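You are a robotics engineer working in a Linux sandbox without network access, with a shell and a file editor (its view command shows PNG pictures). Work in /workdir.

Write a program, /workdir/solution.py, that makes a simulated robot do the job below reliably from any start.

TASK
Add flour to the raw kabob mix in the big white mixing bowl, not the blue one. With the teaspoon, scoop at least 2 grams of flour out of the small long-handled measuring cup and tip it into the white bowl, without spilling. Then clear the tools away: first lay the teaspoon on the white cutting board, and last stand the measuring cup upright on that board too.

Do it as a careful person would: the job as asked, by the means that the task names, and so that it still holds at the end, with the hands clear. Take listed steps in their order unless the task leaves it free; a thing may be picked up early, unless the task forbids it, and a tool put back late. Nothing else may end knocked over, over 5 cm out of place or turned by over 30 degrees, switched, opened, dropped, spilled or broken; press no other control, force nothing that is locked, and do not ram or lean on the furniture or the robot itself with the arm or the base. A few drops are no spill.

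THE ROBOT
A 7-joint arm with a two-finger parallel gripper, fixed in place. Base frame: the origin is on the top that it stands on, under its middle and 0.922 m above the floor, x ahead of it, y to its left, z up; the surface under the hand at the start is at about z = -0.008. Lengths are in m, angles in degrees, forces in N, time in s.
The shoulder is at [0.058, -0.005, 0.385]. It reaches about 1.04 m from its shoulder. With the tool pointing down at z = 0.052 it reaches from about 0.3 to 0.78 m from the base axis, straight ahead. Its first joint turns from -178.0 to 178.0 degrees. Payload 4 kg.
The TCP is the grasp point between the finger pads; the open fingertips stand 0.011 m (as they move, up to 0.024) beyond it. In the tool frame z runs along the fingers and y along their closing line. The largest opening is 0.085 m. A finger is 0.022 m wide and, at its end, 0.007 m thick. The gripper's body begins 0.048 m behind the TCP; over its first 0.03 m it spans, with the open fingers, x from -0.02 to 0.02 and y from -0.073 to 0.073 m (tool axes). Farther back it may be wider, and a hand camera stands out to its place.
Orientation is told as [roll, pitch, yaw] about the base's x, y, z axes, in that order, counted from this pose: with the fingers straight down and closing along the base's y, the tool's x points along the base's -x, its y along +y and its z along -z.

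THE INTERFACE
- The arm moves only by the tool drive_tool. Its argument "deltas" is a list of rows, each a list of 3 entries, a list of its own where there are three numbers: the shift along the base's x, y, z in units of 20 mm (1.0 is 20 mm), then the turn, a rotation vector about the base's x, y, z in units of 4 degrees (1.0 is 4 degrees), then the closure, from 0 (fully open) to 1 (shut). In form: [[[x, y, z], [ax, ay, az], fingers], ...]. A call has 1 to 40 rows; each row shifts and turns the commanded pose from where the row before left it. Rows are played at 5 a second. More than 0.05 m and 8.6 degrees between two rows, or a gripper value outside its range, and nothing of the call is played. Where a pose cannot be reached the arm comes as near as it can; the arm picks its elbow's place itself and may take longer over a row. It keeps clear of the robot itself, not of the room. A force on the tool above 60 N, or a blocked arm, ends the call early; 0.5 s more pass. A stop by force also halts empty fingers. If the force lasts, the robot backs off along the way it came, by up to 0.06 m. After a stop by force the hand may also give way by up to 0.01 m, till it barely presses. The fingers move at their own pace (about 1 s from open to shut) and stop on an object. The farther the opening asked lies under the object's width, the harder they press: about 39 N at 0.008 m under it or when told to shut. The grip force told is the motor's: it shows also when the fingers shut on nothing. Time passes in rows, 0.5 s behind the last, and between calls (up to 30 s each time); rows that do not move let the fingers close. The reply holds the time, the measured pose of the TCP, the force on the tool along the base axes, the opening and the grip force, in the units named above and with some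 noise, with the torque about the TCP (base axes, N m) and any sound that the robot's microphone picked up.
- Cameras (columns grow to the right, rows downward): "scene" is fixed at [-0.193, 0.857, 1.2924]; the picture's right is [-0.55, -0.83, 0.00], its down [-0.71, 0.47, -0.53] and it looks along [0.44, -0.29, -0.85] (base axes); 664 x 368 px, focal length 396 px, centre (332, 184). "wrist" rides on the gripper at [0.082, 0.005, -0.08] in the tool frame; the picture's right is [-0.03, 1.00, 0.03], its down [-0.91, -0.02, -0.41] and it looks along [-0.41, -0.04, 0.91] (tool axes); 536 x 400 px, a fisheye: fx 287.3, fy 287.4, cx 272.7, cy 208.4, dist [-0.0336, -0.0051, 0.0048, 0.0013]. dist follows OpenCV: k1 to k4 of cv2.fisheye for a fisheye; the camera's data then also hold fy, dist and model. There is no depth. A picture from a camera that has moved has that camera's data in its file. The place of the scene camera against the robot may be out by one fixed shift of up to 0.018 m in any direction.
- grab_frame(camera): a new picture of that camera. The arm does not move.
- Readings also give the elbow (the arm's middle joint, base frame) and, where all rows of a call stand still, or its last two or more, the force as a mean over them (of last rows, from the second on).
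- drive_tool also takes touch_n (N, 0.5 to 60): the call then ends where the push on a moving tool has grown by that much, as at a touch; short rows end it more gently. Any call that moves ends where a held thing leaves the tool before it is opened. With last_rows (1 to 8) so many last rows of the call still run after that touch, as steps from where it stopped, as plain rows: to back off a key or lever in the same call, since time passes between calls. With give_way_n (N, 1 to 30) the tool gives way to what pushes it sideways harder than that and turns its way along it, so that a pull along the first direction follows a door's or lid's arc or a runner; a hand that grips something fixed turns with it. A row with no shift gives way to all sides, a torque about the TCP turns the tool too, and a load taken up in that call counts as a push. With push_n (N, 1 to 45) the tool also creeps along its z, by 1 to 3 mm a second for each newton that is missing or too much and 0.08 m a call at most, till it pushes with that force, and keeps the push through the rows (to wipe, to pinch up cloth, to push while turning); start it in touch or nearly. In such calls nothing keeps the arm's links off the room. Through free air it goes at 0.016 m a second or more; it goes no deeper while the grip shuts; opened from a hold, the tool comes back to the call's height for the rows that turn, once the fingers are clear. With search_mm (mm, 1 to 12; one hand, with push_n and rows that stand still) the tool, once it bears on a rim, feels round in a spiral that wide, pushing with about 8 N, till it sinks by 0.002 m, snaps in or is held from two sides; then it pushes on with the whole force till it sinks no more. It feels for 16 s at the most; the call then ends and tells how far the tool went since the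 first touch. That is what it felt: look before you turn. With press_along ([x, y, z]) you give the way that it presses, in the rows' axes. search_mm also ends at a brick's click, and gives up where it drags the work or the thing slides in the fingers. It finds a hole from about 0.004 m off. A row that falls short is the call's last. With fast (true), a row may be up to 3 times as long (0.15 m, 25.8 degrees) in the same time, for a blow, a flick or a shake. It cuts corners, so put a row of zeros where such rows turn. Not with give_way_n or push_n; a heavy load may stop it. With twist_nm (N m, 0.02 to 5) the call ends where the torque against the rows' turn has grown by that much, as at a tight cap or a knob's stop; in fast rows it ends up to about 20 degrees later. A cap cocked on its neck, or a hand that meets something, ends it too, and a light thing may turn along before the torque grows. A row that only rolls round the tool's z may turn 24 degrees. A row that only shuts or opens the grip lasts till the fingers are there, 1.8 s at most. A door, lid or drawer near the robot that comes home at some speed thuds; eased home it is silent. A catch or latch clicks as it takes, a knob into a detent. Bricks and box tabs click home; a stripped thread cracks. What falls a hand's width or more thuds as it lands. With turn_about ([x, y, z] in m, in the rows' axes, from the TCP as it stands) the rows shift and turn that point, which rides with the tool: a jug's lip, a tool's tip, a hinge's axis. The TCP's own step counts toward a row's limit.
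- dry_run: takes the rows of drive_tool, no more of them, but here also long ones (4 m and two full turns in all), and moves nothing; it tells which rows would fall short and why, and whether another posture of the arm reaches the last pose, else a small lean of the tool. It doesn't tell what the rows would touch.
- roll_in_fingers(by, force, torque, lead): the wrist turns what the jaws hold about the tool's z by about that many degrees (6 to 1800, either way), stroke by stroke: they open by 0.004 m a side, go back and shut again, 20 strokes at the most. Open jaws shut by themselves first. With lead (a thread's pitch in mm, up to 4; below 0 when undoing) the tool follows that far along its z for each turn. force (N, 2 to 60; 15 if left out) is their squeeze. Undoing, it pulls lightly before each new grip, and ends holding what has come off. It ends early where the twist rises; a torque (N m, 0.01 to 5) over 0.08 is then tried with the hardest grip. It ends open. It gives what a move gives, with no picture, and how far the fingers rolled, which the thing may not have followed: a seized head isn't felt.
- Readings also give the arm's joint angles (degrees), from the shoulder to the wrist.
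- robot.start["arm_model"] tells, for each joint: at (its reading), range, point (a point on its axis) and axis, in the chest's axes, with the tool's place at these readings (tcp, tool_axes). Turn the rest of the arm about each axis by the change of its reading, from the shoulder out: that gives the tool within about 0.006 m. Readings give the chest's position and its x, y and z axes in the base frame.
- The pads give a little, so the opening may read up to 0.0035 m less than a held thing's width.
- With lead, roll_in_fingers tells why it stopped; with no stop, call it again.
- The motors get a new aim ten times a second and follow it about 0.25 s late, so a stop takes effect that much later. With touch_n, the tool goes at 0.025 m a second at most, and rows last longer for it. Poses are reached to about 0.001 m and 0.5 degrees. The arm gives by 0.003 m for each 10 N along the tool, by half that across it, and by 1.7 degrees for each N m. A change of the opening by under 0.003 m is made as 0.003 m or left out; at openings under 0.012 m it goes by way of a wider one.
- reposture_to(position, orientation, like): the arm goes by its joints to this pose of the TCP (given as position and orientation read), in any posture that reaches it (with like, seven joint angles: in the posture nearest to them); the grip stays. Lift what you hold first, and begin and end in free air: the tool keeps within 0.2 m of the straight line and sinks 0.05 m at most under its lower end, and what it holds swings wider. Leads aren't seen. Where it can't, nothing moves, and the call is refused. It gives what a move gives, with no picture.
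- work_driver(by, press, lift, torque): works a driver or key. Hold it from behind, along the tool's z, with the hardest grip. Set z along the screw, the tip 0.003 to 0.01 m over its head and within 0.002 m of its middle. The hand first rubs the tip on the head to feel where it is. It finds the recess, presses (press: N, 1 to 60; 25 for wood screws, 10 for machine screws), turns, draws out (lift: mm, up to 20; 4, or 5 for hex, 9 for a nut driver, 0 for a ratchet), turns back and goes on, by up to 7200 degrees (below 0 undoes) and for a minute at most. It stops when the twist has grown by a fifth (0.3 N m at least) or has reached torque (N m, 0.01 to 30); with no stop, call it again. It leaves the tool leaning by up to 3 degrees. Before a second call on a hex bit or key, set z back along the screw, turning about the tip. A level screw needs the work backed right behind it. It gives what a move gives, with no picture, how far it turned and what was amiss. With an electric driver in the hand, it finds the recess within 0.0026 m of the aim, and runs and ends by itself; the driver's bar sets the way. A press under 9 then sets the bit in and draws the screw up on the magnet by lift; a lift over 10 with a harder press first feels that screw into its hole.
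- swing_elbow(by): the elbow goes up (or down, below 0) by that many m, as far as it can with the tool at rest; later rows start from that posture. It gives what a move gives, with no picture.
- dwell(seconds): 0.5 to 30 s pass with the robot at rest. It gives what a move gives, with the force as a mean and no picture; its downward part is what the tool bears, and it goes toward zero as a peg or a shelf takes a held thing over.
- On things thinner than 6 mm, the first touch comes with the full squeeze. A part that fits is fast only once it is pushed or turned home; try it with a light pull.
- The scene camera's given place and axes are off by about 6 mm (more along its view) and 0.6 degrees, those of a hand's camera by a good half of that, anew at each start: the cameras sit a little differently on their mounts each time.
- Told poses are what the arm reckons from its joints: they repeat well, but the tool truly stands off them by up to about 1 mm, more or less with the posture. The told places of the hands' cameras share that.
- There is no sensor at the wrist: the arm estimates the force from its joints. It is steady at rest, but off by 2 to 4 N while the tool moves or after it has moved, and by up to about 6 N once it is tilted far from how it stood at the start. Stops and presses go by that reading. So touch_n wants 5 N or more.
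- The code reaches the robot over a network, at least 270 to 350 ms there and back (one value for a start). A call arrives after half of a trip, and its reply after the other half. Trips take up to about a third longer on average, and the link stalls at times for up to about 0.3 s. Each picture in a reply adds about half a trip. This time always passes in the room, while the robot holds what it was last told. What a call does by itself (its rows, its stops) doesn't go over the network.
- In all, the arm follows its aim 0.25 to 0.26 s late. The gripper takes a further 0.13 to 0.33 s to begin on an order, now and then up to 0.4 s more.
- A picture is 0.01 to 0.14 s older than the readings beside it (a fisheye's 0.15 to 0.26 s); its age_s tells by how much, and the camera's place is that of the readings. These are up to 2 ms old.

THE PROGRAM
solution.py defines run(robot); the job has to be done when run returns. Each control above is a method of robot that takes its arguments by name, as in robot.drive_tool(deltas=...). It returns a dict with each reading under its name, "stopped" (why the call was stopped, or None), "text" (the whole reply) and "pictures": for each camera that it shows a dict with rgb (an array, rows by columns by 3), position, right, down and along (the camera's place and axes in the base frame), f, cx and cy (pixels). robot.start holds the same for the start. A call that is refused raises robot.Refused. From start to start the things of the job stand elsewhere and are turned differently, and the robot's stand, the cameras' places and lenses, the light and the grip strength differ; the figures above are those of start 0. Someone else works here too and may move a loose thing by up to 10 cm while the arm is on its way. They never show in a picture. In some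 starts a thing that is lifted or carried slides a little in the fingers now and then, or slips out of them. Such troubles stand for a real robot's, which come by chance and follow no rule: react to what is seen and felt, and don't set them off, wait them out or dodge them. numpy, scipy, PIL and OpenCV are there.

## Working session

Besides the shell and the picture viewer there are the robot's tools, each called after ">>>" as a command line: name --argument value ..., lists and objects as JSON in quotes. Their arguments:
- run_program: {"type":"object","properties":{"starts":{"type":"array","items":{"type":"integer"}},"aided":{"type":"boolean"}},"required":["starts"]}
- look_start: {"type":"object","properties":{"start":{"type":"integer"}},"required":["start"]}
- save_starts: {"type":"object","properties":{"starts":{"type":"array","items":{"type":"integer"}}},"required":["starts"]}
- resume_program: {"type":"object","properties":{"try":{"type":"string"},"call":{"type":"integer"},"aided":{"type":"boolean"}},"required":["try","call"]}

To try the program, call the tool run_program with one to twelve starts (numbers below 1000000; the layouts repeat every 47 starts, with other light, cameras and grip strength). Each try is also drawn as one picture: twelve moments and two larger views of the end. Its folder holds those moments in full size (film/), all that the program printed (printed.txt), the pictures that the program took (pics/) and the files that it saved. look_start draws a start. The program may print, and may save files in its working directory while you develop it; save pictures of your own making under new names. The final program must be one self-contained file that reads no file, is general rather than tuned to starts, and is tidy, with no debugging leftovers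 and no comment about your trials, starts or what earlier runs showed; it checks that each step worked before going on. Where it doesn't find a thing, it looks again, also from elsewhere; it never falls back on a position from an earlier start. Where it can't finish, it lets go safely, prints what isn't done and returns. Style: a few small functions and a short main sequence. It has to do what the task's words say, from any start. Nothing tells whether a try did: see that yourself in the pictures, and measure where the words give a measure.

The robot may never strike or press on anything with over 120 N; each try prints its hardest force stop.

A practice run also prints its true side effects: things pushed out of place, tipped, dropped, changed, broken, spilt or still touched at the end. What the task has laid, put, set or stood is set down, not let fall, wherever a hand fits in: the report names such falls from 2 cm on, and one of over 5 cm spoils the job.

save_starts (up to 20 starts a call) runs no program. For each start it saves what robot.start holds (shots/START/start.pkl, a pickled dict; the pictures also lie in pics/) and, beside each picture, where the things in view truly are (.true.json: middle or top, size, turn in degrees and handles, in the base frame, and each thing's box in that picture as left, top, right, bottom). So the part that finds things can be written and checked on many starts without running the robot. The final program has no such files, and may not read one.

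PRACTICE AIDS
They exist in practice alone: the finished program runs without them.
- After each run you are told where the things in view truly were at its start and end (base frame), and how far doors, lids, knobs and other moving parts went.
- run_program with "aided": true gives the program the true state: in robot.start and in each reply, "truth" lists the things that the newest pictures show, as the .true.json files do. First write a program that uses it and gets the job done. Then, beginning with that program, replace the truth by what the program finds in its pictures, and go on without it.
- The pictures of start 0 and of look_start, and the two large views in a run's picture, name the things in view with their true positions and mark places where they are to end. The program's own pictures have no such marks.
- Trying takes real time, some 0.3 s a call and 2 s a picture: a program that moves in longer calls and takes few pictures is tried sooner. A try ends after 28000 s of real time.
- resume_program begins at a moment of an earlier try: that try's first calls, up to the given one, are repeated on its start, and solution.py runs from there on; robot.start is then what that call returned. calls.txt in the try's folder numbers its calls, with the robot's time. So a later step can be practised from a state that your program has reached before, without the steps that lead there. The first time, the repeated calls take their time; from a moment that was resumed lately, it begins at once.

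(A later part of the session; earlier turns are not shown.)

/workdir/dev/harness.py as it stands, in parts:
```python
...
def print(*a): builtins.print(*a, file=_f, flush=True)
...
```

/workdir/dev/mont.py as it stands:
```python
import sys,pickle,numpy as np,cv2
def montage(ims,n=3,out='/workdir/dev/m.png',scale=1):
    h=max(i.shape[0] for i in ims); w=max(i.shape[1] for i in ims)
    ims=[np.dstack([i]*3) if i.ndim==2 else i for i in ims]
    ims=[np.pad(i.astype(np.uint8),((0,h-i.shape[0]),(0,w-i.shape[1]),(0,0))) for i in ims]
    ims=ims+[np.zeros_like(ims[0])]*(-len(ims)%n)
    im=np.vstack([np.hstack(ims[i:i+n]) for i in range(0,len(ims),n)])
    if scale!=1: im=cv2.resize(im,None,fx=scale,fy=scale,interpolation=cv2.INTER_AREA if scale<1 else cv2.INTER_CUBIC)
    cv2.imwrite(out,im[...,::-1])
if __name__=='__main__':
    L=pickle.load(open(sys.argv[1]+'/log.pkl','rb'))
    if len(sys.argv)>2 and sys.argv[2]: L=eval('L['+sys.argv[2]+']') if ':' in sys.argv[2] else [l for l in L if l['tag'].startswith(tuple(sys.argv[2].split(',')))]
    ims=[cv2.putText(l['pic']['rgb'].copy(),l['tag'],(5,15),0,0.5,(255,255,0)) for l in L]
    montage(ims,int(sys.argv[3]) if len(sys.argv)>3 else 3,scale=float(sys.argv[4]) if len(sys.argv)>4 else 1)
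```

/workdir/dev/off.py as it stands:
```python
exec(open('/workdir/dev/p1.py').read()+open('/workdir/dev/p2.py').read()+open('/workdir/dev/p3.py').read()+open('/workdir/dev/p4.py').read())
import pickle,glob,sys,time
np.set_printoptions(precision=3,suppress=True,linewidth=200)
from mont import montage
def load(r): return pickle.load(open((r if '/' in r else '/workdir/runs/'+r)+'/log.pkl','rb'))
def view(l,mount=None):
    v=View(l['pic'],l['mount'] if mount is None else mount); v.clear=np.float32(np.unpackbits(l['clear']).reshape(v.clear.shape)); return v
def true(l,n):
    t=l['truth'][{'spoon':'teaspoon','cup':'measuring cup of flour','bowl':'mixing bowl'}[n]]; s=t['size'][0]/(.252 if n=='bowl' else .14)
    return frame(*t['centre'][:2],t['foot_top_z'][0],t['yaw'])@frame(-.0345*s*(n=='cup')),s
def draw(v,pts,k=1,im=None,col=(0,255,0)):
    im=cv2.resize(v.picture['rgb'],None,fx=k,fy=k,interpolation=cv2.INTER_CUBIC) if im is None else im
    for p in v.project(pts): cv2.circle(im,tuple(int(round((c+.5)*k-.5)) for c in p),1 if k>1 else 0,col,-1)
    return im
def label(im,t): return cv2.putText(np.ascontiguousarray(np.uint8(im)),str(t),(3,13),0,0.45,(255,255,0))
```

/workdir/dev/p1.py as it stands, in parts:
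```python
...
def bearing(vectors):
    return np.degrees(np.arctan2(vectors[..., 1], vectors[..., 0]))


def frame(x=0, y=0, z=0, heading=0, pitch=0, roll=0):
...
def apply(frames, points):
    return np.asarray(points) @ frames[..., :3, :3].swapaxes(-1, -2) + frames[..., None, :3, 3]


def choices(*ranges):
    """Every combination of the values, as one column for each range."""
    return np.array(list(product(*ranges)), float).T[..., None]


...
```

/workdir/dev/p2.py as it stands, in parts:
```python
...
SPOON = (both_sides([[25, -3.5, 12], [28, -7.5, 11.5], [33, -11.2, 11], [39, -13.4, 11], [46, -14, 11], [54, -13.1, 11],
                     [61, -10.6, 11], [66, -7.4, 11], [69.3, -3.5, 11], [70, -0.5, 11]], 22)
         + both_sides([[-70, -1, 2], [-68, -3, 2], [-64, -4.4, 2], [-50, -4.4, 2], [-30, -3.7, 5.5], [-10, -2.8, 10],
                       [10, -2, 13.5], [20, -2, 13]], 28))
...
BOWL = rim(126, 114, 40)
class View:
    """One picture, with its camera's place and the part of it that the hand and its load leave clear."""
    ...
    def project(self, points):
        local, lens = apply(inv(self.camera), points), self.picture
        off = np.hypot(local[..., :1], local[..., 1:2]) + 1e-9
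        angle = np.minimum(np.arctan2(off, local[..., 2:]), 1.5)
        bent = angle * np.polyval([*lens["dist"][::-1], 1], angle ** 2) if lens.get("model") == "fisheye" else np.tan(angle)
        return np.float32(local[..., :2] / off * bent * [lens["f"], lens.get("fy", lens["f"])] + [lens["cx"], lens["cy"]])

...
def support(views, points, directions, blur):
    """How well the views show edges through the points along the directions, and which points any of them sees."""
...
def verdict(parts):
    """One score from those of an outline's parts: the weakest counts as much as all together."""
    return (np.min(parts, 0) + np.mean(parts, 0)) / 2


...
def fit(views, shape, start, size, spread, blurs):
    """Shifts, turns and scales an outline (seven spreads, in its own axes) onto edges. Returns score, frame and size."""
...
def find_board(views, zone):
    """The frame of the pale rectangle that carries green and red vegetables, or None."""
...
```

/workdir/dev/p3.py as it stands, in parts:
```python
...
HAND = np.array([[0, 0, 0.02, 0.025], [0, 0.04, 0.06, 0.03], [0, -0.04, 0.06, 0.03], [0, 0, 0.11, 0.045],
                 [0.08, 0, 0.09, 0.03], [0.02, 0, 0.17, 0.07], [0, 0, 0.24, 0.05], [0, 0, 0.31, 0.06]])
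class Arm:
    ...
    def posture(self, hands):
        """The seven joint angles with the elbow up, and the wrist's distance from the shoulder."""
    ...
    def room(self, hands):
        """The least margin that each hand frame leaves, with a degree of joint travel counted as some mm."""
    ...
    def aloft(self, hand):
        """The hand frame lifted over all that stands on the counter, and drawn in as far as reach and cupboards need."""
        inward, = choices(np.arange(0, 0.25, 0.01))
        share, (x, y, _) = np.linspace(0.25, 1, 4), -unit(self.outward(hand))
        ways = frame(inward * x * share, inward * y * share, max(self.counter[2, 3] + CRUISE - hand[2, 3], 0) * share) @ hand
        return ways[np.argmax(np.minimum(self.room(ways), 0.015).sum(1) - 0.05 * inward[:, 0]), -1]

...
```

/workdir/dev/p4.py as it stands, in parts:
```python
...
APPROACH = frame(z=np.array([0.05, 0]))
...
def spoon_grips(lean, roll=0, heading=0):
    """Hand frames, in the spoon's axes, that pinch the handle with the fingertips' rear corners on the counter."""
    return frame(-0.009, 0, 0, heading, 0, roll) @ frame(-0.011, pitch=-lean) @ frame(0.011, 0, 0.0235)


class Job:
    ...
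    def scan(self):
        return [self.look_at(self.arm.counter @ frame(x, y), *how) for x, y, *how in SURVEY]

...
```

View /workdir/runs/013_start27/film.png

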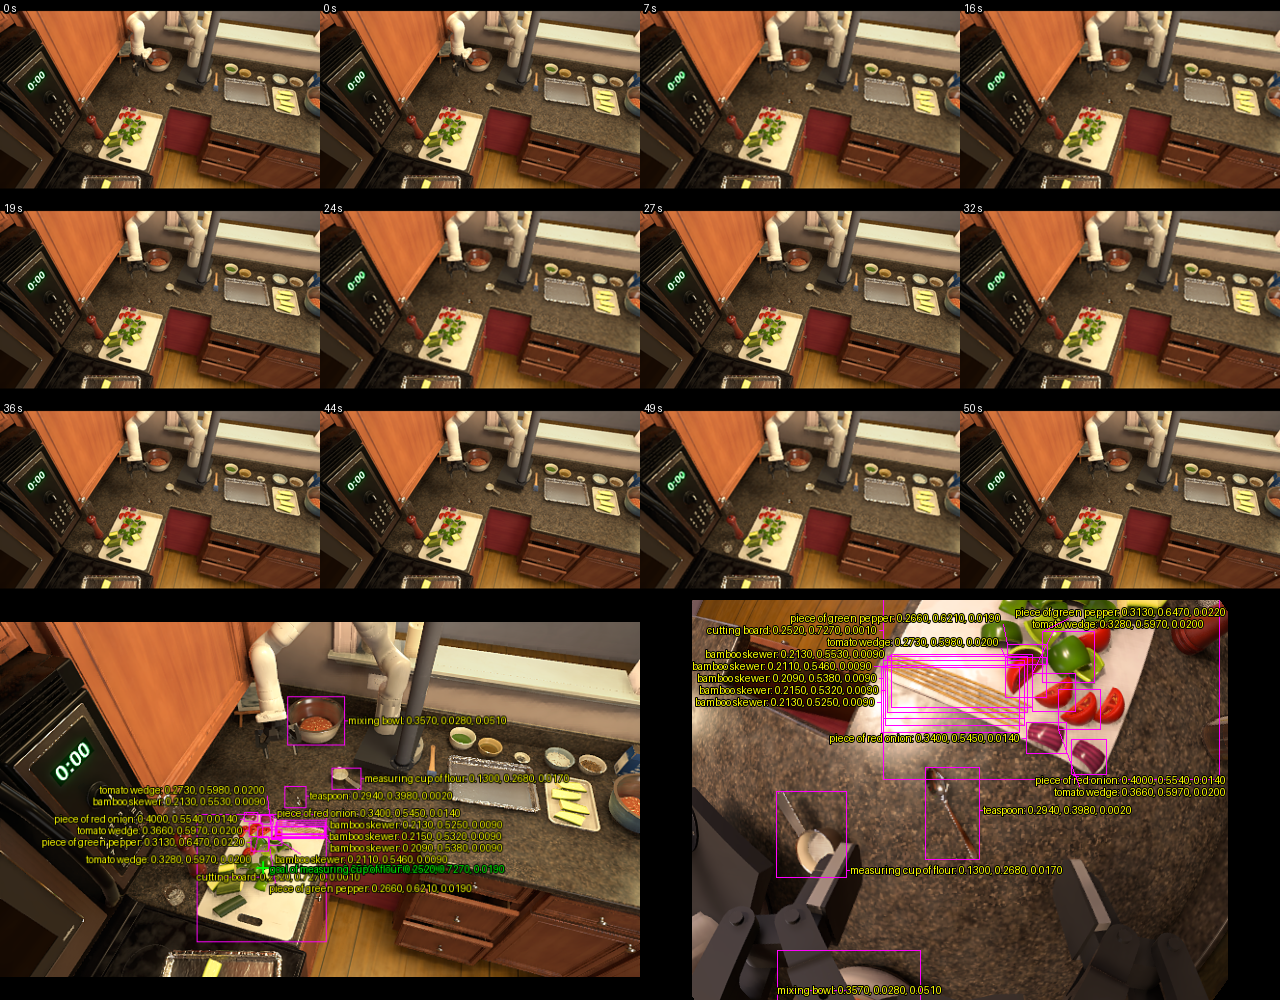

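```bash
cd /workdir/dev && cat > t9.py <<'E'
from off import *
import json
L=load('013_start27'); l=L[1]
t=l['truth']['cutting board']; print(t)
B=frame(*t['centre'][:2],t['foot_top_z'][0],t['yaw'])
if inv(B)[1,3]>0: B=B@frame(heading=180)
print('est in true',(inv(B)@l['counter']).round(3))
print(apply(inv(B)@l['hand'],HAND[:,:3]))
print(apply(inv(l['counter'])@l['hand'],HAND[:,:3]))
names={}
for s in range(36):
    T=[]
    for f in glob.glob(f'../shots/{s}/pics/*.true.json'):
        J=json.load(open(f)); T+=J if isinstance(J,list) else J['things']
    D={t['name']:t for t in T}
    t=D['cutting board']; B=frame(*t['centre'][:2],t['foot_top_z'][0],t['yaw'])
    if inv(B)[1,3]>0: B=B@frame(heading=180)
    st=pickle.load(open(f'../shots/{s}/start.pkl','rb'))
    b=find_board([View(st['pictures']['scene'])],(frame(),(-1.2,1.2),(-1.2,1.2)))
    e=inv(B)@b
    print(s,'base',inv(B)[:2,3],'hd',round(float(bearing(B[:,0]))),'err',e[:2,3],round(float(bearing(e[:,0])),1),'size',t['size'][:2],'cam',apply(inv(B),[st['pictures']['scene']['position']])[0], 'tcp',apply(inv(B),[st['position']])[0])
    for n in D: names[n]=names.get(n,0)+1
print(names)
E
python3 t9.py
```

```text
{'name': 'cutting board', 'centre': [0.252, 0.727, 0.001], 'size': [0.414, 0.315, 0.011], 'yaw': -84.0, 'tilt': 0, 'foot_top_z': [-0.005, 0.007]}
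est in true [[ 1.     0.     0.     0.013]
 [-0.     1.     0.    -0.001]
 [ 0.     0.     1.     0.005]
 [ 0.     0.     0.     1.   ]]
[[0.304 0.04  0.281]
 [0.326 0.009 0.322]
 [0.302 0.085 0.316]
 [0.327 0.055 0.367]
 [0.249 0.03  0.371]
 [0.324 0.06  0.43 ]
 [0.361 0.077 0.49 ]
 [0.379 0.088 0.557]]
[[0.291 0.042 0.276]
 [0.313 0.01  0.317]
 [0.289 0.086 0.311]
 [0.314 0.057 0.362]
 [0.236 0.032 0.366]
 [0.311 0.061 0.425]
 [0.348 0.078 0.485]
 [0.366 0.089 0.552]]
0 base [ 0.3   -0.735] hd -45 err [0.02 0.02] 1.0 size [0.408, 0.324] cam [-0.443 -0.266  1.3  ] tcp [ 0.652 -0.321  0.32 ]
1 base [ 0.323 -0.857] hd -39 err [-0.026  0.003] 1.0 size [0.391, 0.324] cam [ 1.091 -0.242  0.885] tcp [ 0.454 -0.356  0.331]
2 base [ 0.292 -0.705] hd -50 err [-0.033 -0.009] -2.0 size [0.435, 0.344] cam [ 1.097 -0.584  0.828] tcp [ 0.038 -0.238  0.279]
3 base [ 0.335 -0.751] hd -51 err [-0.016  0.027] -1.0 size [0.406, 0.318] cam [ 0.958 -0.415  0.91 ] tcp [ 0.056 -0.38   0.298]
4 base [ 0.296 -0.783] hd -49 err [-0.01   0.008] 1.0 size [0.423, 0.343] cam [-0.249 -0.183  0.997] tcp [ 0.316 -0.315  0.289]
5 base [ 0.301 -0.724] hd -47 err [-0.004  0.004] 1.0 size [0.42, 0.321] cam [-0.375 -0.529  0.755] tcp [ 0.381 -0.186  0.317]
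6 base [ 0.314 -0.75 ] hd -38 err [0.01 0.01] 2.0 size [0.412, 0.338] cam [-0.405 -0.138  0.852] tcp [ 0.536 -0.253  0.354]
7 base [ 0.343 -0.716] hd -39 err [ 0.007 -0.015] 3.0 size [0.412, 0.327] cam [-0.373  0.036  0.923] tcp [ 0.657 -0.237  0.257]
8 base [ 0.33  -0.803] hd -40 err [ 0.004 -0.003] -0.0 size [0.401, 0.341] cam [-0.316 -0.238  0.927] tcp [ 0.566 -0.313  0.252]
9 base [ 0.315 -0.778] hd -42 err [-0.05   0.032] -4.0 size [0.418, 0.335] cam [ 0.89  -0.375  0.999] tcp [ 0.293 -0.235  0.29 ]
10 base [ 0.323 -0.768] hd -47 err [-0.005  0.006] 1.0 size [0.43, 0.327] cam [-0.278 -0.076  0.974] tcp [ 0.018 -0.345  0.328]
11 base [ 0.325 -0.805] hd -39 err [-0.036  0.022] -3.0 size [0.418, 0.326] cam [ 0.937 -0.576  0.875] tcp [ 0.284 -0.363  0.348]
12 base [ 0.313 -0.765] hd -40 err [0.024 0.019] -0.0 size [0.416, 0.331] cam [-0.718 -0.44   0.956] tcp [ 0.426 -0.215  0.319]
13 base [ 0.326 -0.732] hd -47 err [-0.031  0.011] -1.0 size [0.421, 0.318] cam [ 0.921 -0.519  0.884] tcp [ 0.048 -0.266  0.262]
14 base [ 0.296 -0.722] hd -51 err [-0.014 -0.008] -1.0 size [0.42, 0.339] cam [ 1.192 -0.185  1.209] tcp [ 0.233 -0.258  0.271]
15 base [ 0.35  -0.777] hd -40 err [0.006 0.016] -0.0 size [0.401, 0.323] cam [-0.325 -0.611  0.786] tcp [ 0.237 -0.269  0.29 ]
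16 base [ 0.33  -0.774] hd -42 err [0.01  0.012] 2.0 size [0.413, 0.333] cam [-0.327 -0.491  0.898] tcp [ 0.718 -0.394  0.27 ]
17 base [ 0.323 -0.71 ] hd -48 err [0.025 0.026] -0.0 size [0.413, 0.341] cam [-0.819 -0.327  0.852] tcp [ 0.338 -0.153  0.324]
18 base [ 0.329 -0.845] hd -43 err [0.01  0.007] -1.0 size [0.415, 0.328] cam [-0.591 -0.21   0.657] tcp [ 0.477 -0.323  0.339]
19 base [ 0.286 -0.753] hd -42 err [-0.002 -0.003] -0.0 size [0.42, 0.33] cam [ 0.878 -0.302  0.992] tcp [ 0.121 -0.286  0.314]
20 base [ 0.311 -0.767] hd -43 err [-0.011 -0.   ] 1.0 size [0.423, 0.327] cam [-0.398 -0.236  0.847] tcp [ 0.549 -0.262  0.247]
21 base [ 0.302 -0.754] hd -44 err [-0.003  0.011] -0.0 size [0.397, 0.34] cam [-0.348 -0.602  0.679] tcp [ 0.447 -0.231  0.355]
22 base [ 0.318 -0.73 ] hd -47 err [0.029 0.007] 1.0 size [0.392, 0.322] cam [-0.726 -0.371  0.989] tcp [ 0.39  -0.203  0.266]
23 base [ 0.336 -0.765] hd -42 err [0.015 0.004] -0.0 size [0.408, 0.319] cam [-0.435 -0.131  0.806] tcp [ 0.114 -0.362  0.354]
24 base [ 0.328 -0.772] hd -44 err [0.002 0.015] -0.0 size [0.39, 0.315] cam [-0.282 -0.643  0.802] tcp [ 0.595 -0.265  0.246]
25 base [ 0.306 -0.754] hd -44 err [0.014 0.006] -0.0 size [0.41, 0.327] cam [ 0.882 -0.697  0.849] tcp [ 0.089 -0.348  0.349]
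26 base [ 0.313 -0.737] hd -39 err [-0.003 -0.005] -1.0 size [0.415, 0.322] cam [-0.35  -0.31   0.885] tcp [ 0.684 -0.351  0.294]
27 base [ 0.697 -0.327] hd -84 err [ 0.013 -0.001] -0.0 size [0.414, 0.315] cam [-0.55  -0.355  1.167] tcp [0.301 0.028 0.317]
28 base [ 0.289 -0.746] hd -47 err [-0.026 -0.002] -1.0 size [0.42, 0.335] cam [ 0.718 -0.693  0.982] tcp [ 0.427 -0.221  0.357]
29 base [ 0.281 -0.712] hd -45 err [-0.021 -0.004] -1.0 size [0.398, 0.317] cam [ 1.474 -0.552  1.426] tcp [ 0.313 -0.17   0.27 ]
30 base [ 0.304 -0.846] hd -39 err [-0.033 -0.   ] 1.0 size [0.425, 0.343] cam [ 1.048 -0.315  0.895] tcp [ 0.289 -0.303  0.335]
31 base [ 0.314 -0.755] hd -40 err [-0.007  0.01 ] -0.0 size [0.435, 0.345] cam [-0.825 -0.258  0.878] tcp [ 0.234 -0.327  0.248]
32 base [ 0.32  -0.793] hd -48 err [-0.049  0.008] -4.0 size [0.419, 0.341] cam [ 1.061 -0.566  0.714] tcp [ 0.166 -0.359  0.318]
33 base [ 0.314 -0.776] hd -39 err [0.008 0.003] 1.0 size [0.407, 0.343] cam [-0.662 -0.621  0.998] tcp [ 0.601 -0.416  0.355]
34 base [ 0.287 -0.73 ] hd -46 err [0.015 0.024] -0.0 size [0.405, 0.323] cam [-0.316 -0.613  0.76 ] tcp [ 0.452 -0.213  0.353]
35 base [ 0.29  -0.777] hd -47 err [-0.064  0.022] 3.0 size [0.425, 0.331] cam [ 0.892 -0.822  0.757] tcp [ 0.247 -0.235  0.332]
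{'teaspoon': 36, 'measuring cup of flour': 36, 'mixing bowl': 36, 'cutting board': 36, 'pillar candle': 9, 'potted orchid': 7, 'pastry brush': 11, 'bowl of cilantro chutney': 5, 'raw kabob mix': 8, 'piece of green pepper': 17, 'short zucchini piece': 6, 'bamboo skewer': 20, 'tomato wedge': 11, 'piece of red onion': 9, 'oil dish': 1}
```

```bash
cd /workdir/dev && cat >> off.py <<'E'
import json
class Fake:
    class Refused(Exception): pass
    def __init__(s,n): s.start=pickle.load(open(f'/workdir/shots/{n}/start.pkl','rb'))
def layout(n):
    """A job with the true places of a saved start."""
    T=[]
    for f in glob.glob(f'/workdir/shots/{n}/pics/*.true.json'):
        J=json.load(open(f)); T+=J if isinstance(J,list) else J['things']
    l=dict(truth={t['name']:t for t in T}); j=Job(Fake(n)); j.arm.counter=board_of(l)
    for th,k in ((j.spoon,'spoon'),(j.cup,'cup'),(j.bowl,'bowl')): th.at,th.size=true(l,k)
    return j
def board_of(l):
    t=l['truth']['cutting board']; B=frame(*t['centre'][:2],t['foot_top_z'][0],t['yaw'])
    return B@frame(heading=180) if inv(B)[1,3]>0 else B
E
cat > t9.py <<'E'
from off import *
j=layout(27); a=j.arm; B=a.counter
a.counter=load('013_start27')[0]['counter']
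def tr(h):
    ab=a.aloft(h); print(a.posture(ab)[0].round(), apply(inv(B)@ab,HAND[[0,7],:3]).ravel(), a.room(h), a.room(ab))
a.travel=tr; j.snap=lambda:None
j.scan()
E
python3 t9.py; cat ../runs/013_start27/printed.txt | tail -5
```

```text
[ 64.  27.   0.  93. -16.  43.  61.] [ 0.21  -0.02   0.335  0.312 -0.018  0.606] 0.044066053032497915 0.044066053032497915
[ 11.  47.   0.  94. -35.  75. 114.] [0.516 0.093 0.229 0.665 0.24  0.43 ] 0.03589742309446792 -0.014739204445528786
[112.  20.   0. 122.  16.  50.  -2.] [ 0.414 -0.281  0.259  0.381 -0.356  0.538] 0.09879559387592557 0.09879559387592557
[ 111.   15.    0.  135.   14.   62. -117.] [ 0.573 -0.231  0.283  0.449 -0.33   0.526] 0.028523814089151833 0.028523814089151833
[  96.   22.    0.  136.   39.   41. -132.] [ 0.485 -0.141  0.233  0.43  -0.261  0.491] 0.024704718317907104 0.024704718317907104
[ 49.  11.   0. 134. -19.  40. -18.] [ 0.497 -0.126  0.262  0.529 -0.074  0.546] 0.0323097454644774 0.0323097454644774
```

```bash
cd /workdir/dev && cat > t9.py <<'E'
from off import *
S={}
for n in range(36):
    T=[]
    for f in glob.glob(f'/workdir/shots/{n}/pics/*.true.json'):
        J=json.load(open(f)); T+=J if isinstance(J,list) else J['things']
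    D={t['name']:t for t in T}
    for k in ('teaspoon','measuring cup of flour','mixing bowl'): S.setdefault(k,[]).append(D[k]['size'])
for k,v in S.items():
    v=np.array(v); print(k,v.min(0),v.max(0),(v/v[:,:1]).min(0),(v/v[:,:1]).max(0))
ims=[]
for r in ('013_start2','013_start33'):
    L=load(r); F,s=true(L[5],'bowl')
    for l in L[2:6]:
        v=view(l); ims.append(draw(v,apply(F,np.concatenate(BOWL)*s)))
montage(ims,4,scale=.8)
E
python3 t9.py; grep -h "spot white" ../runs/01[03]*/dbg.txt
```

```text
teaspoon [0.135 0.028 0.014] [0.143 0.029 0.015] [1.    0.203 0.099] [1.    0.207 0.105]
measuring cup of flour [0.136 0.069 0.043] [0.144 0.073 0.046] [1.    0.503 0.314] [1.    0.507 0.319]
mixing bowl [0.244 0.244 0.112] [0.258 0.258 0.118] [1.    1.    0.455] [1.    1.    0.459]
    spot white bowl True [0.24 0.08 0.08] ([-0.9, 1.5, -0.1], 92.0, -0.004)
    spot white bowl True [0.36 0.07 0.06] ([0.9, 0.1, 0.0], 97.0, -0.014)
    spot white bowl True [0.27 0.1  0.08] ([-0.2, 1.1, 0.4], 129.0, -0.002)
    spot white bowl True [0.42 0.09] ([-0.5, 1.0, -0.3], -172.0, 0.001)
    spot white bowl True [0.41 0.1  0.08] ([-1.2, -7.8, 2.2], -96.0, -0.03)
    spot white bowl False [0.18 0.18 0.13] None
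    spot white bowl True [0.35 0.1  0.08] ([-2.0, 8.7, 1.3], 125.0, -0.031)
```

View /workdir/dev/m.png

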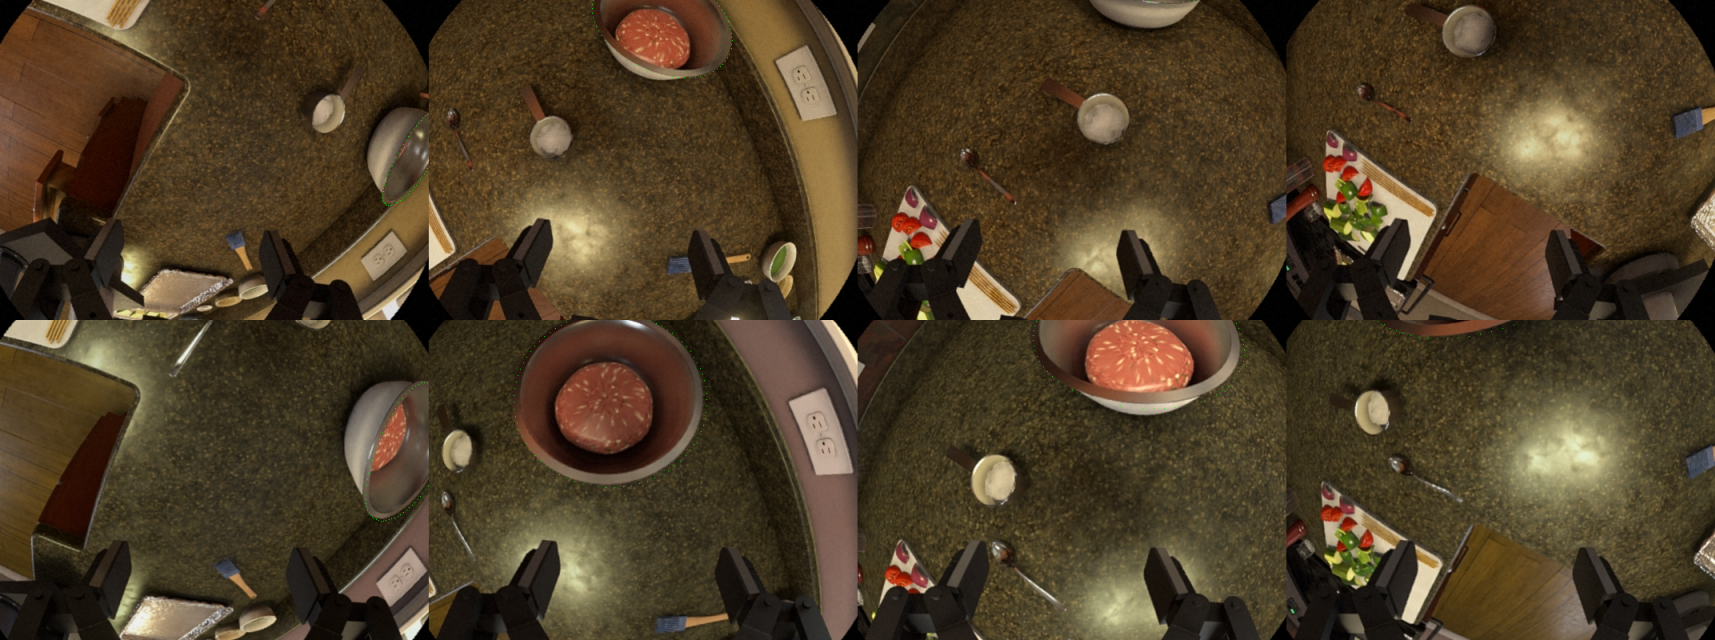

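```bash
cd /workdir/dev && grep -h -B1 "    hold" ../runs/01[0-3]*/dbg.txt | grep -v '^--' | paste - - | awk '{$1="";$2="";$3="";print}' | cut -c1-170 | head -30; cat > t9.py <<'E'
from off import *
P=[]
for n in range(36):
    j=layout(n); B=inv(j.arm.counter)
    P.append(np.r_[[(B@t.at)[:2,3] for t in (j.spoon,j.cup,j.bowl)]].ravel())
    lean, roll = choices((24,28, 32, 36, 40), (0, -4, 4))
    H=APPROACH @ j.spoon.at @ spoon_grips(lean, roll); r=j.arm.room(H).min(1)
    j.arm.obstacles=[]; r2=j.arm.room(H).min(1)
    if r[3:].max()<0.002: print(n,'room',r[:3].max().round(3),r[3:].max().round(3),'no obst',r2[3:].max().round(3),j.arm.posture(H[6,1]))
P=np.array(P); print(P.min(0),P.max(0))
E
python3 t9.py
```

```text
   [ 17 59 -5 93 -50 38 129] 0.0071 hold [0.2] [-1.3 0.8 1. ] [-0.3 0.4 -0.7] [ 2.1 0.9 -0.9] -0.8
   [ 12 51 -1 86 -30 52 -60] 0.0071 hold [0.29] [-2.6 0.3 0.9] [0. 2. 0.] [ 0.9 0.9 -0.1] 1.9
   [ 49 70 36 46 1 60 -81] 0.0071 hold [0.24] [-2.9 0.3 0.5] [ 0.3 2.4 -0.2] [0.8 0. 0.5] 0.4
   [ 10 51 -1 86 -33 53 -56] 0.0071 hold [0.26] [-2.9 0.4 0.2] [ 0.4 4.2 -0.2] [ 1.4 -0. -0.3] 0.7
   [ 48 70 35 45 -1 62 -78] 0.0071 hold [0.2] [-6. 0. 0.3] [-0.4 4.9 0.2] [-1.8 0.3 1.2] 0.2
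   [32 53 0 82 31 60 49] 0.0071 hold [0.21] [-3.3 -0.1 0.2] [-0.5 4.3 1. ] [-0.2 -0.1 0.6] -1.4
   [-12 64 -31 62 0 40 58] 0.0071 hold [0.27] [-3.4 0.7 0. ] [0.2 5.7 0.8] [ 1.1 1. -0.1] -0.2
   [32 54 0 80 32 61 49] 0.0071 hold [0.2] [-3.4 0. 0.2] [-0.7 5.2 2.1] [ 0.3 -0.1 0.4] -0.5
   [-12 64 -31 61 -1 41 57] 0.0071 hold [0.31] [-3.2 0.9 0.2] [0.3 5.9 1. ] [ 0.2 0.8 -0.4] 0.1
   [33 55 0 80 31 62 50] 0.0071 hold [0.18] [-3.4 0.1 0.4] [-0.6 5.7 2.6] [0.6 0. 1.1] 0.0
   [-11 64 -30 60 -1 43 57] 0.0071 hold [0.31] [-3.8 1.2 0.2] [-0.2 7.2 1.3] [0.7 0.4 0.8] -0.6
   [78 47 -1 69 8 53 -8] 0.0071 hold [0.22] [-0.5 0.5 0.6] [-0.4 6.8 1.5] [ 3.3 -0.1 1.4] 0.2
   [78 47 -1 69 8 53 -8] 0.0071 hold [0.21] [-0.5 0.1 0.6] [-0.4 6.8 1.8] [ 3.6 -0.7 1.5] 0.1
   [55 61 -1 71 2 43 -7] 0.0072 hold [0.09] [-15.4 0.1 -7.8] [179.5 27. -0.1] [ 0.3 0.6 -0.2] -0.0
   [ 70 65 7 72 40 33 -92] 0.0072 hold [0.23] [-2.7 0.1 0.7] [ 1. 1. -0.6] [-3. 0.3 -0.4] -0.1
   [ 37 61 0 60 -28 66 -67] 0.0072 hold [0.22] [-0.8 0.6 0.4] [ 0. 3. -0.5] [ 0.1 0.3 -0.8] 2.8
   [ 46 51 17 86 18 15 -48] 0.0072 hold [0.18] [-5.9 1.7 0.3] [-1. 3.9 0.5] [-5. 1.8 0.5] 1.9
   [ 35 62 0 58 -30 68 -68] 0.0072 hold [0.23] [-5.8 0.8 0.6] [0.5 4.1 0.7] [-4.6 0.7 1.9] -1.7
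   [ 56 57 27 72 8 34 -63] 0.0072 hold [0.23] [-3.8 1. 0.9] [1.2 3.5 1.3] [-3. 1.3 1.8] 2.8
   [ 35 61 0 62 -30 64 -65] 0.0072 hold [0.2] [-0.4 1.9 1.1] [0.5 3.4 2.3] [0.1 0.9 1.9] -2.1
   [ 57 68 34 48 0 58 -79] 0.0072 hold [0.26] [-2.9 1. 1.2] [1.7 3.1 3.7] [-1.9 0.3 2.3] 4.3
   [ 34 57 -2 70 -33 53 -71] 0.0072 hold [0.13] [-0.4 1.3 1.3] [2.5 4.1 4. ] [ 0.5 -0.1 2. ] -1.1
   [ 57 66 33 52 1 53 -78] 0.0072 hold [0.23] [-1. 1.1 1.2] [2. 4.5 4.6] [-0.5 0.8 2.7] 3.5
   [92 45 0 72 8 52 -8] 0.0072 hold [0.24] [-4.6 1. 1. ] [1.6 5.1 4.2] [-3.2 0.2 2.1] -2.4
   [ 14 41 -3 112 -42 37 -50] 0.0073 hold [0.26] [0. 1.5 1.8] [-2.6 -0.1 -1.8] [1.1 3.2 0.4] 2.8
   [ 15 42 -2 108 -39 41 -55] 0.0029 hold [0.05] [0. 1.5 1.8] [-2.6 -0.1 -1.8] [1.2 6. 1.9] 38.1
   [ 15 42 -2 107 -38 42 -56] 0.0029 hold [0.05] [0. 1.5 1.8] [-2.6 -0.1 -1.8] [2.3 5.3 2.3] 38.0
   [ 15 42 -2 107 -38 42 -56] 0.0029 hold [0.07] [0. 1.5 1.8] [-2.6 -0.1 -1.8] [6.9 5.1 1.6] 38.9
   [ 15 44 -1 103 -33 48 -52] 0.0029 hold [0.08] [0. 1.5 1.8] [-2.6 -0.1 -1.8] [8.9 4.8 2.1] 38.9
   [ 13 43 -1 106 -38 43 -56] 0.0029 hold [0.1] [0. 1.5 1.8] [-2.6 -0.1 -1.8] [8.1 5.2 6.9] 38.2
1 room -0.215 -0.237 no obst -0.237 (array([  53.581,   96.168,    0.   ,    0.   ,    3.767,  115.622, -172.919]), np.float64(0.9919034135573399))
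7 room -0.042 -0.064 no obst -0.064 (array([ 54.338,  96.99 ,   0.   ,   0.   ,  -2.533, 114.915, 175.251]), np.float64(0.818236894583472))
13 room 0.013 -0.007 no obst -0.007 (array([ 42.208,  64.381,   0.   , 142.489,   3.585, -58.788,   3.057]), np.float64(0.25697128734121544))
14 room 0.0 -0.001 no obst -0.001 (array([ 24.047,  72.776,   0.   ,  63.174, -10.853,  74.728, 165.697]), np.float64(0.6287574634480109))
15 room -0.001 -0.019 no obst -0.019 (array([ 43.841,  97.79 ,   0.   ,   0.   , -20.765, 106.75 , 138.481]), np.float64(0.7803916869894366))
19 room -0.107 -0.127 no obst -0.127 (array([  56.005,   96.367,    0.   ,    0.   ,   16.989,  110.941, -146.771]), np.float64(0.8870198015684961))
21 room -0.115 -0.136 no obst -0.136 (array([  53.382,   96.58 ,    0.   ,    0.   ,   12.254,  113.093, -156.555]), np.float64(0.8951713606464292))
22 room -0.043 -0.065 no obst -0.065 (array([ 42.573,  96.818,   0.   ,   0.   , -10.058, 113.637, 160.898]), np.float64(0.8227553806578272))
24 room -0.048 -0.066 no obst -0.066 (array([ 40.17 ,  97.198,   0.   ,   0.   , -20.966, 107.186, 137.941]), np.float64(0.8273700290676023))
30 room -0.175 -0.197 no obst -0.197 (array([  50.969,   96.134,    0.   ,    0.   ,    1.784,  115.819, -176.652]), np.float64(0.9505872872055442))
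34 room -0.001 -0.007 no obst -0.007 (array([  51.705,   97.498,    0.   ,    0.   ,    9.308,  113.18 , -162.385]), np.float64(0.7630066087975396))
[ 0.306 -0.268  0.412 -0.278  0.663 -0.303] [0.406 0.031 0.533 0.026 0.802 0.047]
```

```bash
cd /workdir/dev && cat > t9.py <<'E'
from off import *
G=frame(-.02,0,.0075,0,-12.5)
for r in sorted(glob.glob('../runs/01[0-3]*')):
    try: L=load(r)
    except: continue
    if not L or 'stack' not in L[0] or 'est' not in L[0]: print(r,'old'); continue
    # counter views
    groups=[]
    for i,l in enumerate(L):
        if ('scan' in l['stack'] or 'seek' in l['stack']):
            if groups and groups[-1][-1]==i-1: groups[-1].append(i)
            else: groups.append([i])
        elif 'pinch_spoon' in l['stack']: groups.append([i]); groups.append([-5])
    for g in groups:
        if g==[-5] or 'start27' in r: continue
        l=L[g[-1]]; t=l['truth']['teaspoon']; F,s=true(l,'spoon'); F[2,3]=L[-1]['counter'][2,3]
        V=[view(L[i],L[-1]['mount']) for i in g]
        res=[fit(V,SPOON,F@frame(z=.007,roll=ro)@frame(z=-.007),s,[.002,.002,0,2,0,0,0.012],[0.75 if len(g)>1 else 1.])[0] for ro in (-18,0,18)]
        print(r[8:],g,t['tilt'],np.array(res))
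    for i,l in enumerate(L):
        if 'check_hold' in l['stack'] and l['gap']>.004:
            at,s=l['est']['teaspoon']; v=view(l)
            hold=inv(at@G)@l['hand']; e=Rotation.from_matrix(inv(hold)[:3,:3]).as_euler('YZX',degrees=True); p=inv(hold)[:3,3]
            if abs(e[2])>90: continue
            st=l['hand']@frame(p[0],0,p[2],0,e[0])
            sh=[apply(inv(G),q*s) for q in SPOON]
            sc,a,_=fit([v],sh,st,1,[.005,.0005,.0007,.4,2,10,0],[2.5,1.])
            print('    hold',i,round(sc,2),Rotation.from_matrix((inv(st)@a)[:3,:3]).as_euler('ZYX',degrees=True).round(1),(apply(inv(a@inv(G)),[l['truth']['teaspoon']['centre']])[0]*1000-[0,0,7]).round(1))
E
time python3 t9.py
```

```text
010_start3 [0, 1, 2, 3, 4, 5] 0 [0.315 0.383 0.315]
010_start3 [7] 0 [0.305 0.356 0.3  ]
010_start3 [8] 0 [0.248 0.291 0.203]
010_start3 [9] 0 [0.112 0.054 0.126]
    hold 9 0.21 [-0.1  0.9  1.3] [ 1.   0.7 -0.2]
    hold 11 0.31 [ 0.  -0.3 -0.4] [ 0.9  0.9 -0.2]
    hold 14 0.29 [-0.1 -0.5  0.5] [-0.6 -0.   0.8]
    hold 16 0.3 [-0.1 -1.5 -1.4] [ 1.1  0.1 -0.4]
    hold 19 0.25 [ 0.1 -0.5  1.1] [-1.3  0.3  0.5]
    hold 21 0.22 [ 0.  -1.3 -4.6] [-0.  -0.   0.6]
    hold 24 0.29 [-0.1 -0.9 -0.3] [ 1.1  1.  -0. ]
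    hold 26 0.25 [-0.1  0.1 -2.8] [0.5 0.1 0.3]
    hold 29 0.34 [-0.1  0.3 -0.8] [ 0.1  0.7 -0.1]
    hold 31 0.25 [ 0.1 -0.  -3.7] [ 0.5 -0.   0.7]
    hold 34 0.33 [-0.2 -0.9  1.2] [0.3 0.1 0.8]
    hold 37 0.35 [-0.1 -0.7 -5.8] [0.2 0.  0.9]
    hold 40 0.34 [-0.  -0.8 -6. ] [ 0.4 -0.3  0.6]
010_start7 [0, 1, 2, 3, 4, 5] 0 [0.299 0.321 0.219]
010_start7 [7] 0 [0.224 0.277 0.275]
010_start7 [8] 0 [0.131 0.147 0.145]
010_start7 [9] 0 [0.083 0.083 0.064]
010_start7 [11] 0 [0.094 0.099 0.002]
010_start7 [15] 0 [0.241 0.312 0.31 ]
010_start7 [16] 0 [0.196 0.253 0.264]
010_start7 [17] 1 [0.202 0.189 0.157]
    hold 17 0.28 [-0.  -1.7  0.3] [-0.9  0.7 -0.9]
    hold 19 0.23 [-0.1  0.8  1.7] [-2.1  0.3  0.1]
    hold 22 0.23 [-0.1  2.3 -7.8] [-1.7  1.   1.5]
    hold 24 0.17 [-0.2  0.6 -4.7] [-5.2  0.1  1.9]
    hold 27 0.22 [-0.1  1.1 -4.8] [-2.5  1.4  2.8]
    hold 29 0.27 [-0.1 -3.8 -2. ] [-1.5 -0.2  0.5]
    hold 32 0.25 [-0.1  1.1 -8. ] [-1.8  0.4  2.2]
    hold 34 0.25 [ 0.1 -3.5  0.7] [-0.8 -0.1  0.9]
    hold 37 0.22 [-0.2  0.5 -5.6] [-1.1  1.   2.7]
    hold 40 0.27 [-0.1 -1.  -3.9] [-2.   0.4  1.4]
013_start1 [0, 1, 2, 3, 4, 5] 0 [0.279 0.285 0.233]
013_start1 [7] 0 [0.077 0.076 0.078]
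013_start1 [10, 11, 12] 0 [0.357 0.395 0.345]
013_start1 [13] 0 [0.26  0.274 0.292]
013_start1 [14] 0 [0.23  0.285 0.262]
013_start13 [0, 1, 2, 3, 4, 5] 0 [0.197 0.242 0.233]
013_start13 [7] 0 [0.315 0.427 0.369]
013_start13 [8] 0 [0.343 0.481 0.3  ]
013_start13 [11, 12, 13] 18 [0.284 0.311 0.317]
013_start13 [14] 18 [0.229 0.287 0.348]
013_start13 [15] 18 [0.251 0.361 0.452]
013_start13 [18] 18 [0.302 0.384 0.399]
013_start13 [19] 18 [0.253 0.307 0.347]
013_start13 [61, 62, 63] 82 [ 0.014  0.007 -0.005]
013_start13 [79, 80, 81] 35 [0.218 0.239 0.245]
013_start13 [82] 35 [0.09  0.121 0.119]
013_start13 [85] 32 [0.141 0.166 0.013]
013_start13 [88] 32 [0.056 0.038 0.004]
    hold 21 0.28 [-0.4  0.8 12. ] [0.8 2.2 0.2]
013_start18 [0, 1, 2, 3, 4, 5] 0 [0.278 0.37  0.303]
013_start18 [7] 13 [0.293 0.272 0.221]
013_start18 [10, 11, 12] 13 [0.306 0.333 0.314]
013_start18 [13] 13 [0.401 0.372 0.258]
013_start18 [14] 13 [0.404 0.351 0.19 ]
    hold 16 0.12 [ 0.2  4.3 -4. ] [ 1.4 -1.5  0. ]
    hold 21 0.21 [ 0.2  5.2 -8.6] [ 0.  -1.5  0.4]
013_start2 [0, 1, 2, 3, 4, 5] 0 [0.309 0.363 0.32 ]
013_start2 [7] 0 [0.312 0.366 0.311]
013_start2 [8] 0 [0.231 0.347 0.21 ]
    hold 10 0.29 [-0.1 -1.4 -1.1] [-1.7 -0.3  1.7]
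013_start33 [0, 1, 2, 3, 4, 5] 0 [0.302 0.366 0.336]
013_start33 [7] 0 [0.354 0.4   0.281]
013_start33 [8] 0 [0.258 0.361 0.216]
    hold 10 0.2 [-0.1  1.  -0.3] [ 1.5  1.  -0.5]
real	0m22.816s
user	0m22.660s
sys	0m0.336s
```

```bash
cd /workdir/dev && cat > t9.py <<'E'
from off import *
ims=[]
for r,i in [('010_start7',8),('010_start7',7),('013_start13',6),('013_start1',14),('013_start18',16),('010_start7',24),('013_start13',8),('013_start2',8),('013_start33',8),('010_start3',8)]:
    l=load(r)[i]; v=view(l); at,s=l['est']['teaspoon']; s=true(l,'spoon')[1]
    sc,a,_=fit([v],SPOON,at,s,[.003,.003,0,2,0,0,0] if not l['held'] else [0.005, 0.001, 0.0007, 1, 1.5, 2, 0],[2.5,1])
    P=apply(a,np.concatenate(SPOON)*s); p=v.project(P); c=p.mean(0); k=2.5
    im=draw(v,P,k); x0=int((c[0]-45)*k); y0=int(100*k)
    ims.append(label(im[y0:y0+int(270*k),max(x0,0):x0+int(90*k)],f'{r[4:]} {i} {sc:.2f}'))
montage(ims,10,scale=.85)
E
python3 t9.py
```

```text
(no output)
```

View /workdir/dev/m.png

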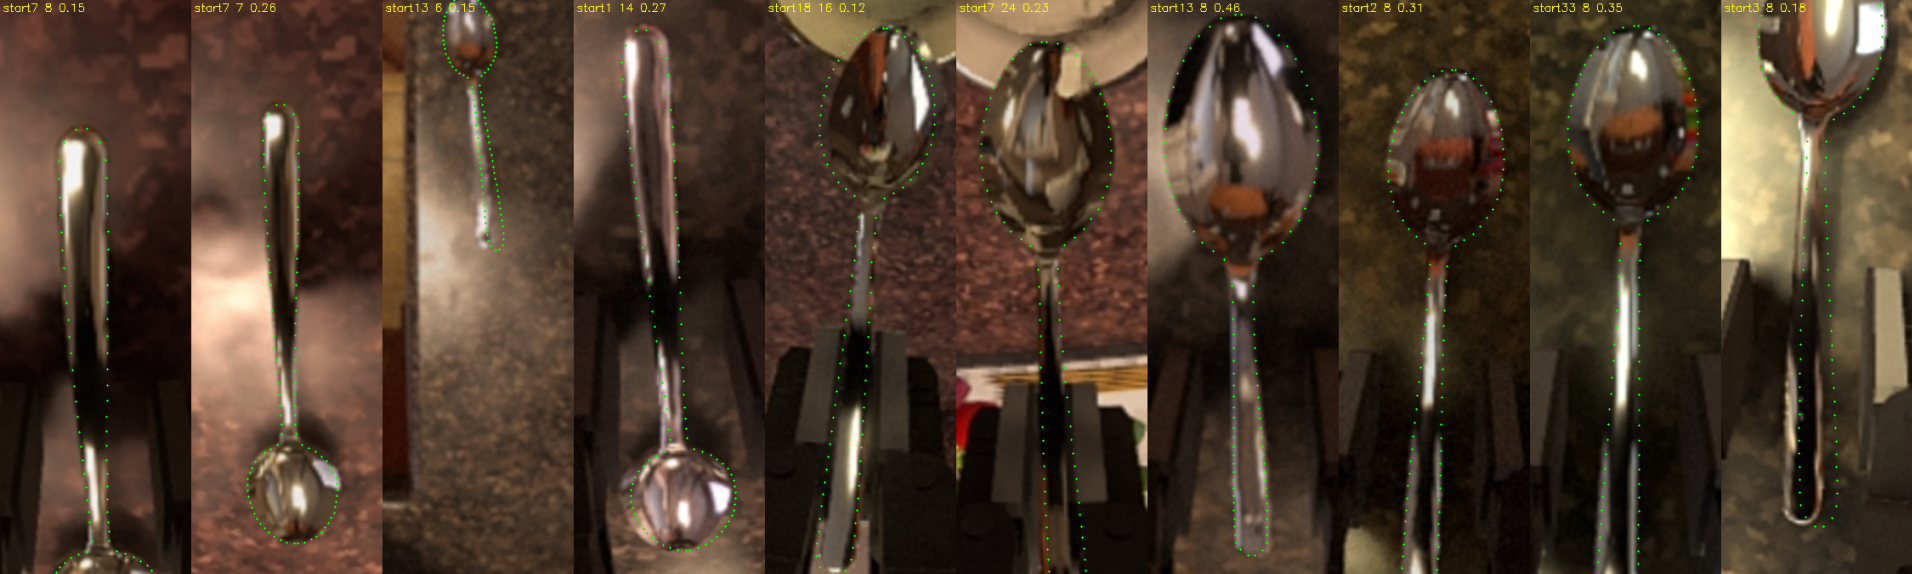

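```bash
cd /workdir/dev && cat > t9.py <<'E'
from off import *
def rate(views, shape, frames, sizes, blur):
    parts = []
    for part in shape:
        ahead = np.gradient(part, axis=0)
        ahead = apply(frames, ahead / norm(ahead, axis=1, keepdims=True)) - frames[:, None, :3, 3]
        votes, seen = support(views, apply(frames, part * sizes[:, None, None]), ahead, blur)
        parts.append(votes.sum(1) / np.maximum(seen.sum(1), 0.4 * len(part)))
    return verdict(parts)
def fit2(views, shape, start, size, spread, blur):
    random = np.random.default_rng(0)
    trials = random.normal(size=(1500, 7))
    for step in 0.4 * 0.75 ** np.arange(10):
        *numbers, growth = (trials * spread).T
        frames, sizes = start @ frame(*numbers), size + growth
        scores = rate(views, shape, frames, sizes, blur)
        elite = np.argsort(0.004 * (trials[:, np.nonzero(spread)[0]] ** 2).sum(1) - scores)[:20]
        first, second, third = trials[random.choice(elite, (3, 300))]
        trials = np.r_[trials[elite], first + 0.4 * (second - third) + step * random.normal(size=first.shape)]
    return scores[elite[0]], frames[elite[0]], sizes[elite[0]]
rng=np.random.default_rng(1); R=[]
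for r in sorted(glob.glob('../runs/01[03]*')):
    L=load(r)
    for i,l in enumerate(L):
        if 'insist' in l['stack'] and 'pinch_spoon' in l['stack'] and l['truth']['teaspoon']['tilt']<20:
            F,s=true(l,'spoon'); F[2,3]=l['counter'][2,3]; v=view(l)
            if norm((inv(F)@l['est']['teaspoon'][0])[:2,3])>.01: continue
            row=[]
            for k in range(2):
                st=F@frame(*rng.normal(size=2)*.002,0,rng.normal()*1.2); q=[]
                for f,b,ro in ((fit,[2.5,1],0),(fit2,1.,0),(fit2,1.4,0),(fit2,1.,10)):
                    sc,a,_=f([v],SPOON,st,s,[.003,.003,0,2,0,ro,0],b); e=inv(F)@a
                    q.append([sc,*apply(e,[[0,0,.007]])[0,:2]*1000,bearing(e[:,0]),np.degrees(e[2,1])])
                R.append(q); row.append(q[3][4])
            print(r[8:],i,l['truth']['teaspoon']['tilt'],np.array(q)[:,0],np.round(row))
R=np.array(R); print(R.mean(0)); print(R.std(0)); print(abs(R).max(0)); print(R[:,:,0].min(0))
E
time python3 t9.py
```

```text
010_start3 7 0 [0.31  0.355 0.362 0.358] [-3. -3.]
010_start3 8 0 [0.176 0.29  0.29  0.312] [-6. -6.]
010_start7 7 0 [0.26  0.271 0.301 0.271] [-1. -1.]
010_start7 8 0 [0.147 0.146 0.142 0.146] [-1.  1.]
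010_start7 15 0 [0.235 0.298 0.288 0.298] [0. 1.]
010_start7 16 0 [0.222 0.239 0.234 0.238] [0. 1.]
013_start1 13 0 [0.263 0.261 0.293 0.305] [10. 10.]
013_start1 14 0 [0.278 0.284 0.288 0.307] [6. 5.]
013_start13 7 0 [0.422 0.426 0.416 0.43 ] [4. 5.]
013_start13 8 0 [0.457 0.471 0.468 0.469] [-1.  0.]
013_start13 14 18 [0.277 0.287 0.315 0.345] [17. 17.]
013_start13 15 18 [0.328 0.36  0.38  0.444] [10. 10.]
013_start13 18 18 [0.383 0.383 0.386 0.408] [10.  9.]
013_start13 19 18 [0.305 0.305 0.316 0.347] [9. 9.]
013_start18 13 13 [0.371 0.372 0.385 0.408] [-12. -12.]
013_start18 14 13 [0.345 0.348 0.368 0.424] [-11. -11.]
013_start2 7 0 [0.363 0.363 0.385 0.368] [-3. -4.]
013_start2 8 0 [0.326 0.344 0.365 0.345] [-1. -2.]
013_start33 7 0 [0.372 0.385 0.406 0.394] [-3. -3.]
013_start33 8 0 [0.346 0.349 0.387 0.353] [-2. -3.]
[[ 0.309 -0.603 -0.15   0.222  0.   ]
 [ 0.327 -0.51  -0.059  0.181  0.   ]
 [ 0.338 -0.674 -0.038  0.083  0.   ]
 [ 0.349 -0.508 -0.048  0.195  1.083]]
[[0.077 0.931 0.977 1.123 0.   ]
 [0.07  0.559 0.766 0.696 0.   ]
 [0.072 0.706 0.749 0.847 0.   ]
 [0.075 0.591 0.753 0.676 7.106]]
[[ 0.457  2.88   2.735  2.7    0.   ]
 [ 0.471  1.357  1.664  2.043  0.   ]
 [ 0.468  3.059  1.618  2.305  0.   ]
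 [ 0.47   1.578  1.669  1.889 16.813]]
[0.147 0.146 0.142 0.146]
real	0m15.260s
user	0m15.295s
sys	0m0.160s
```

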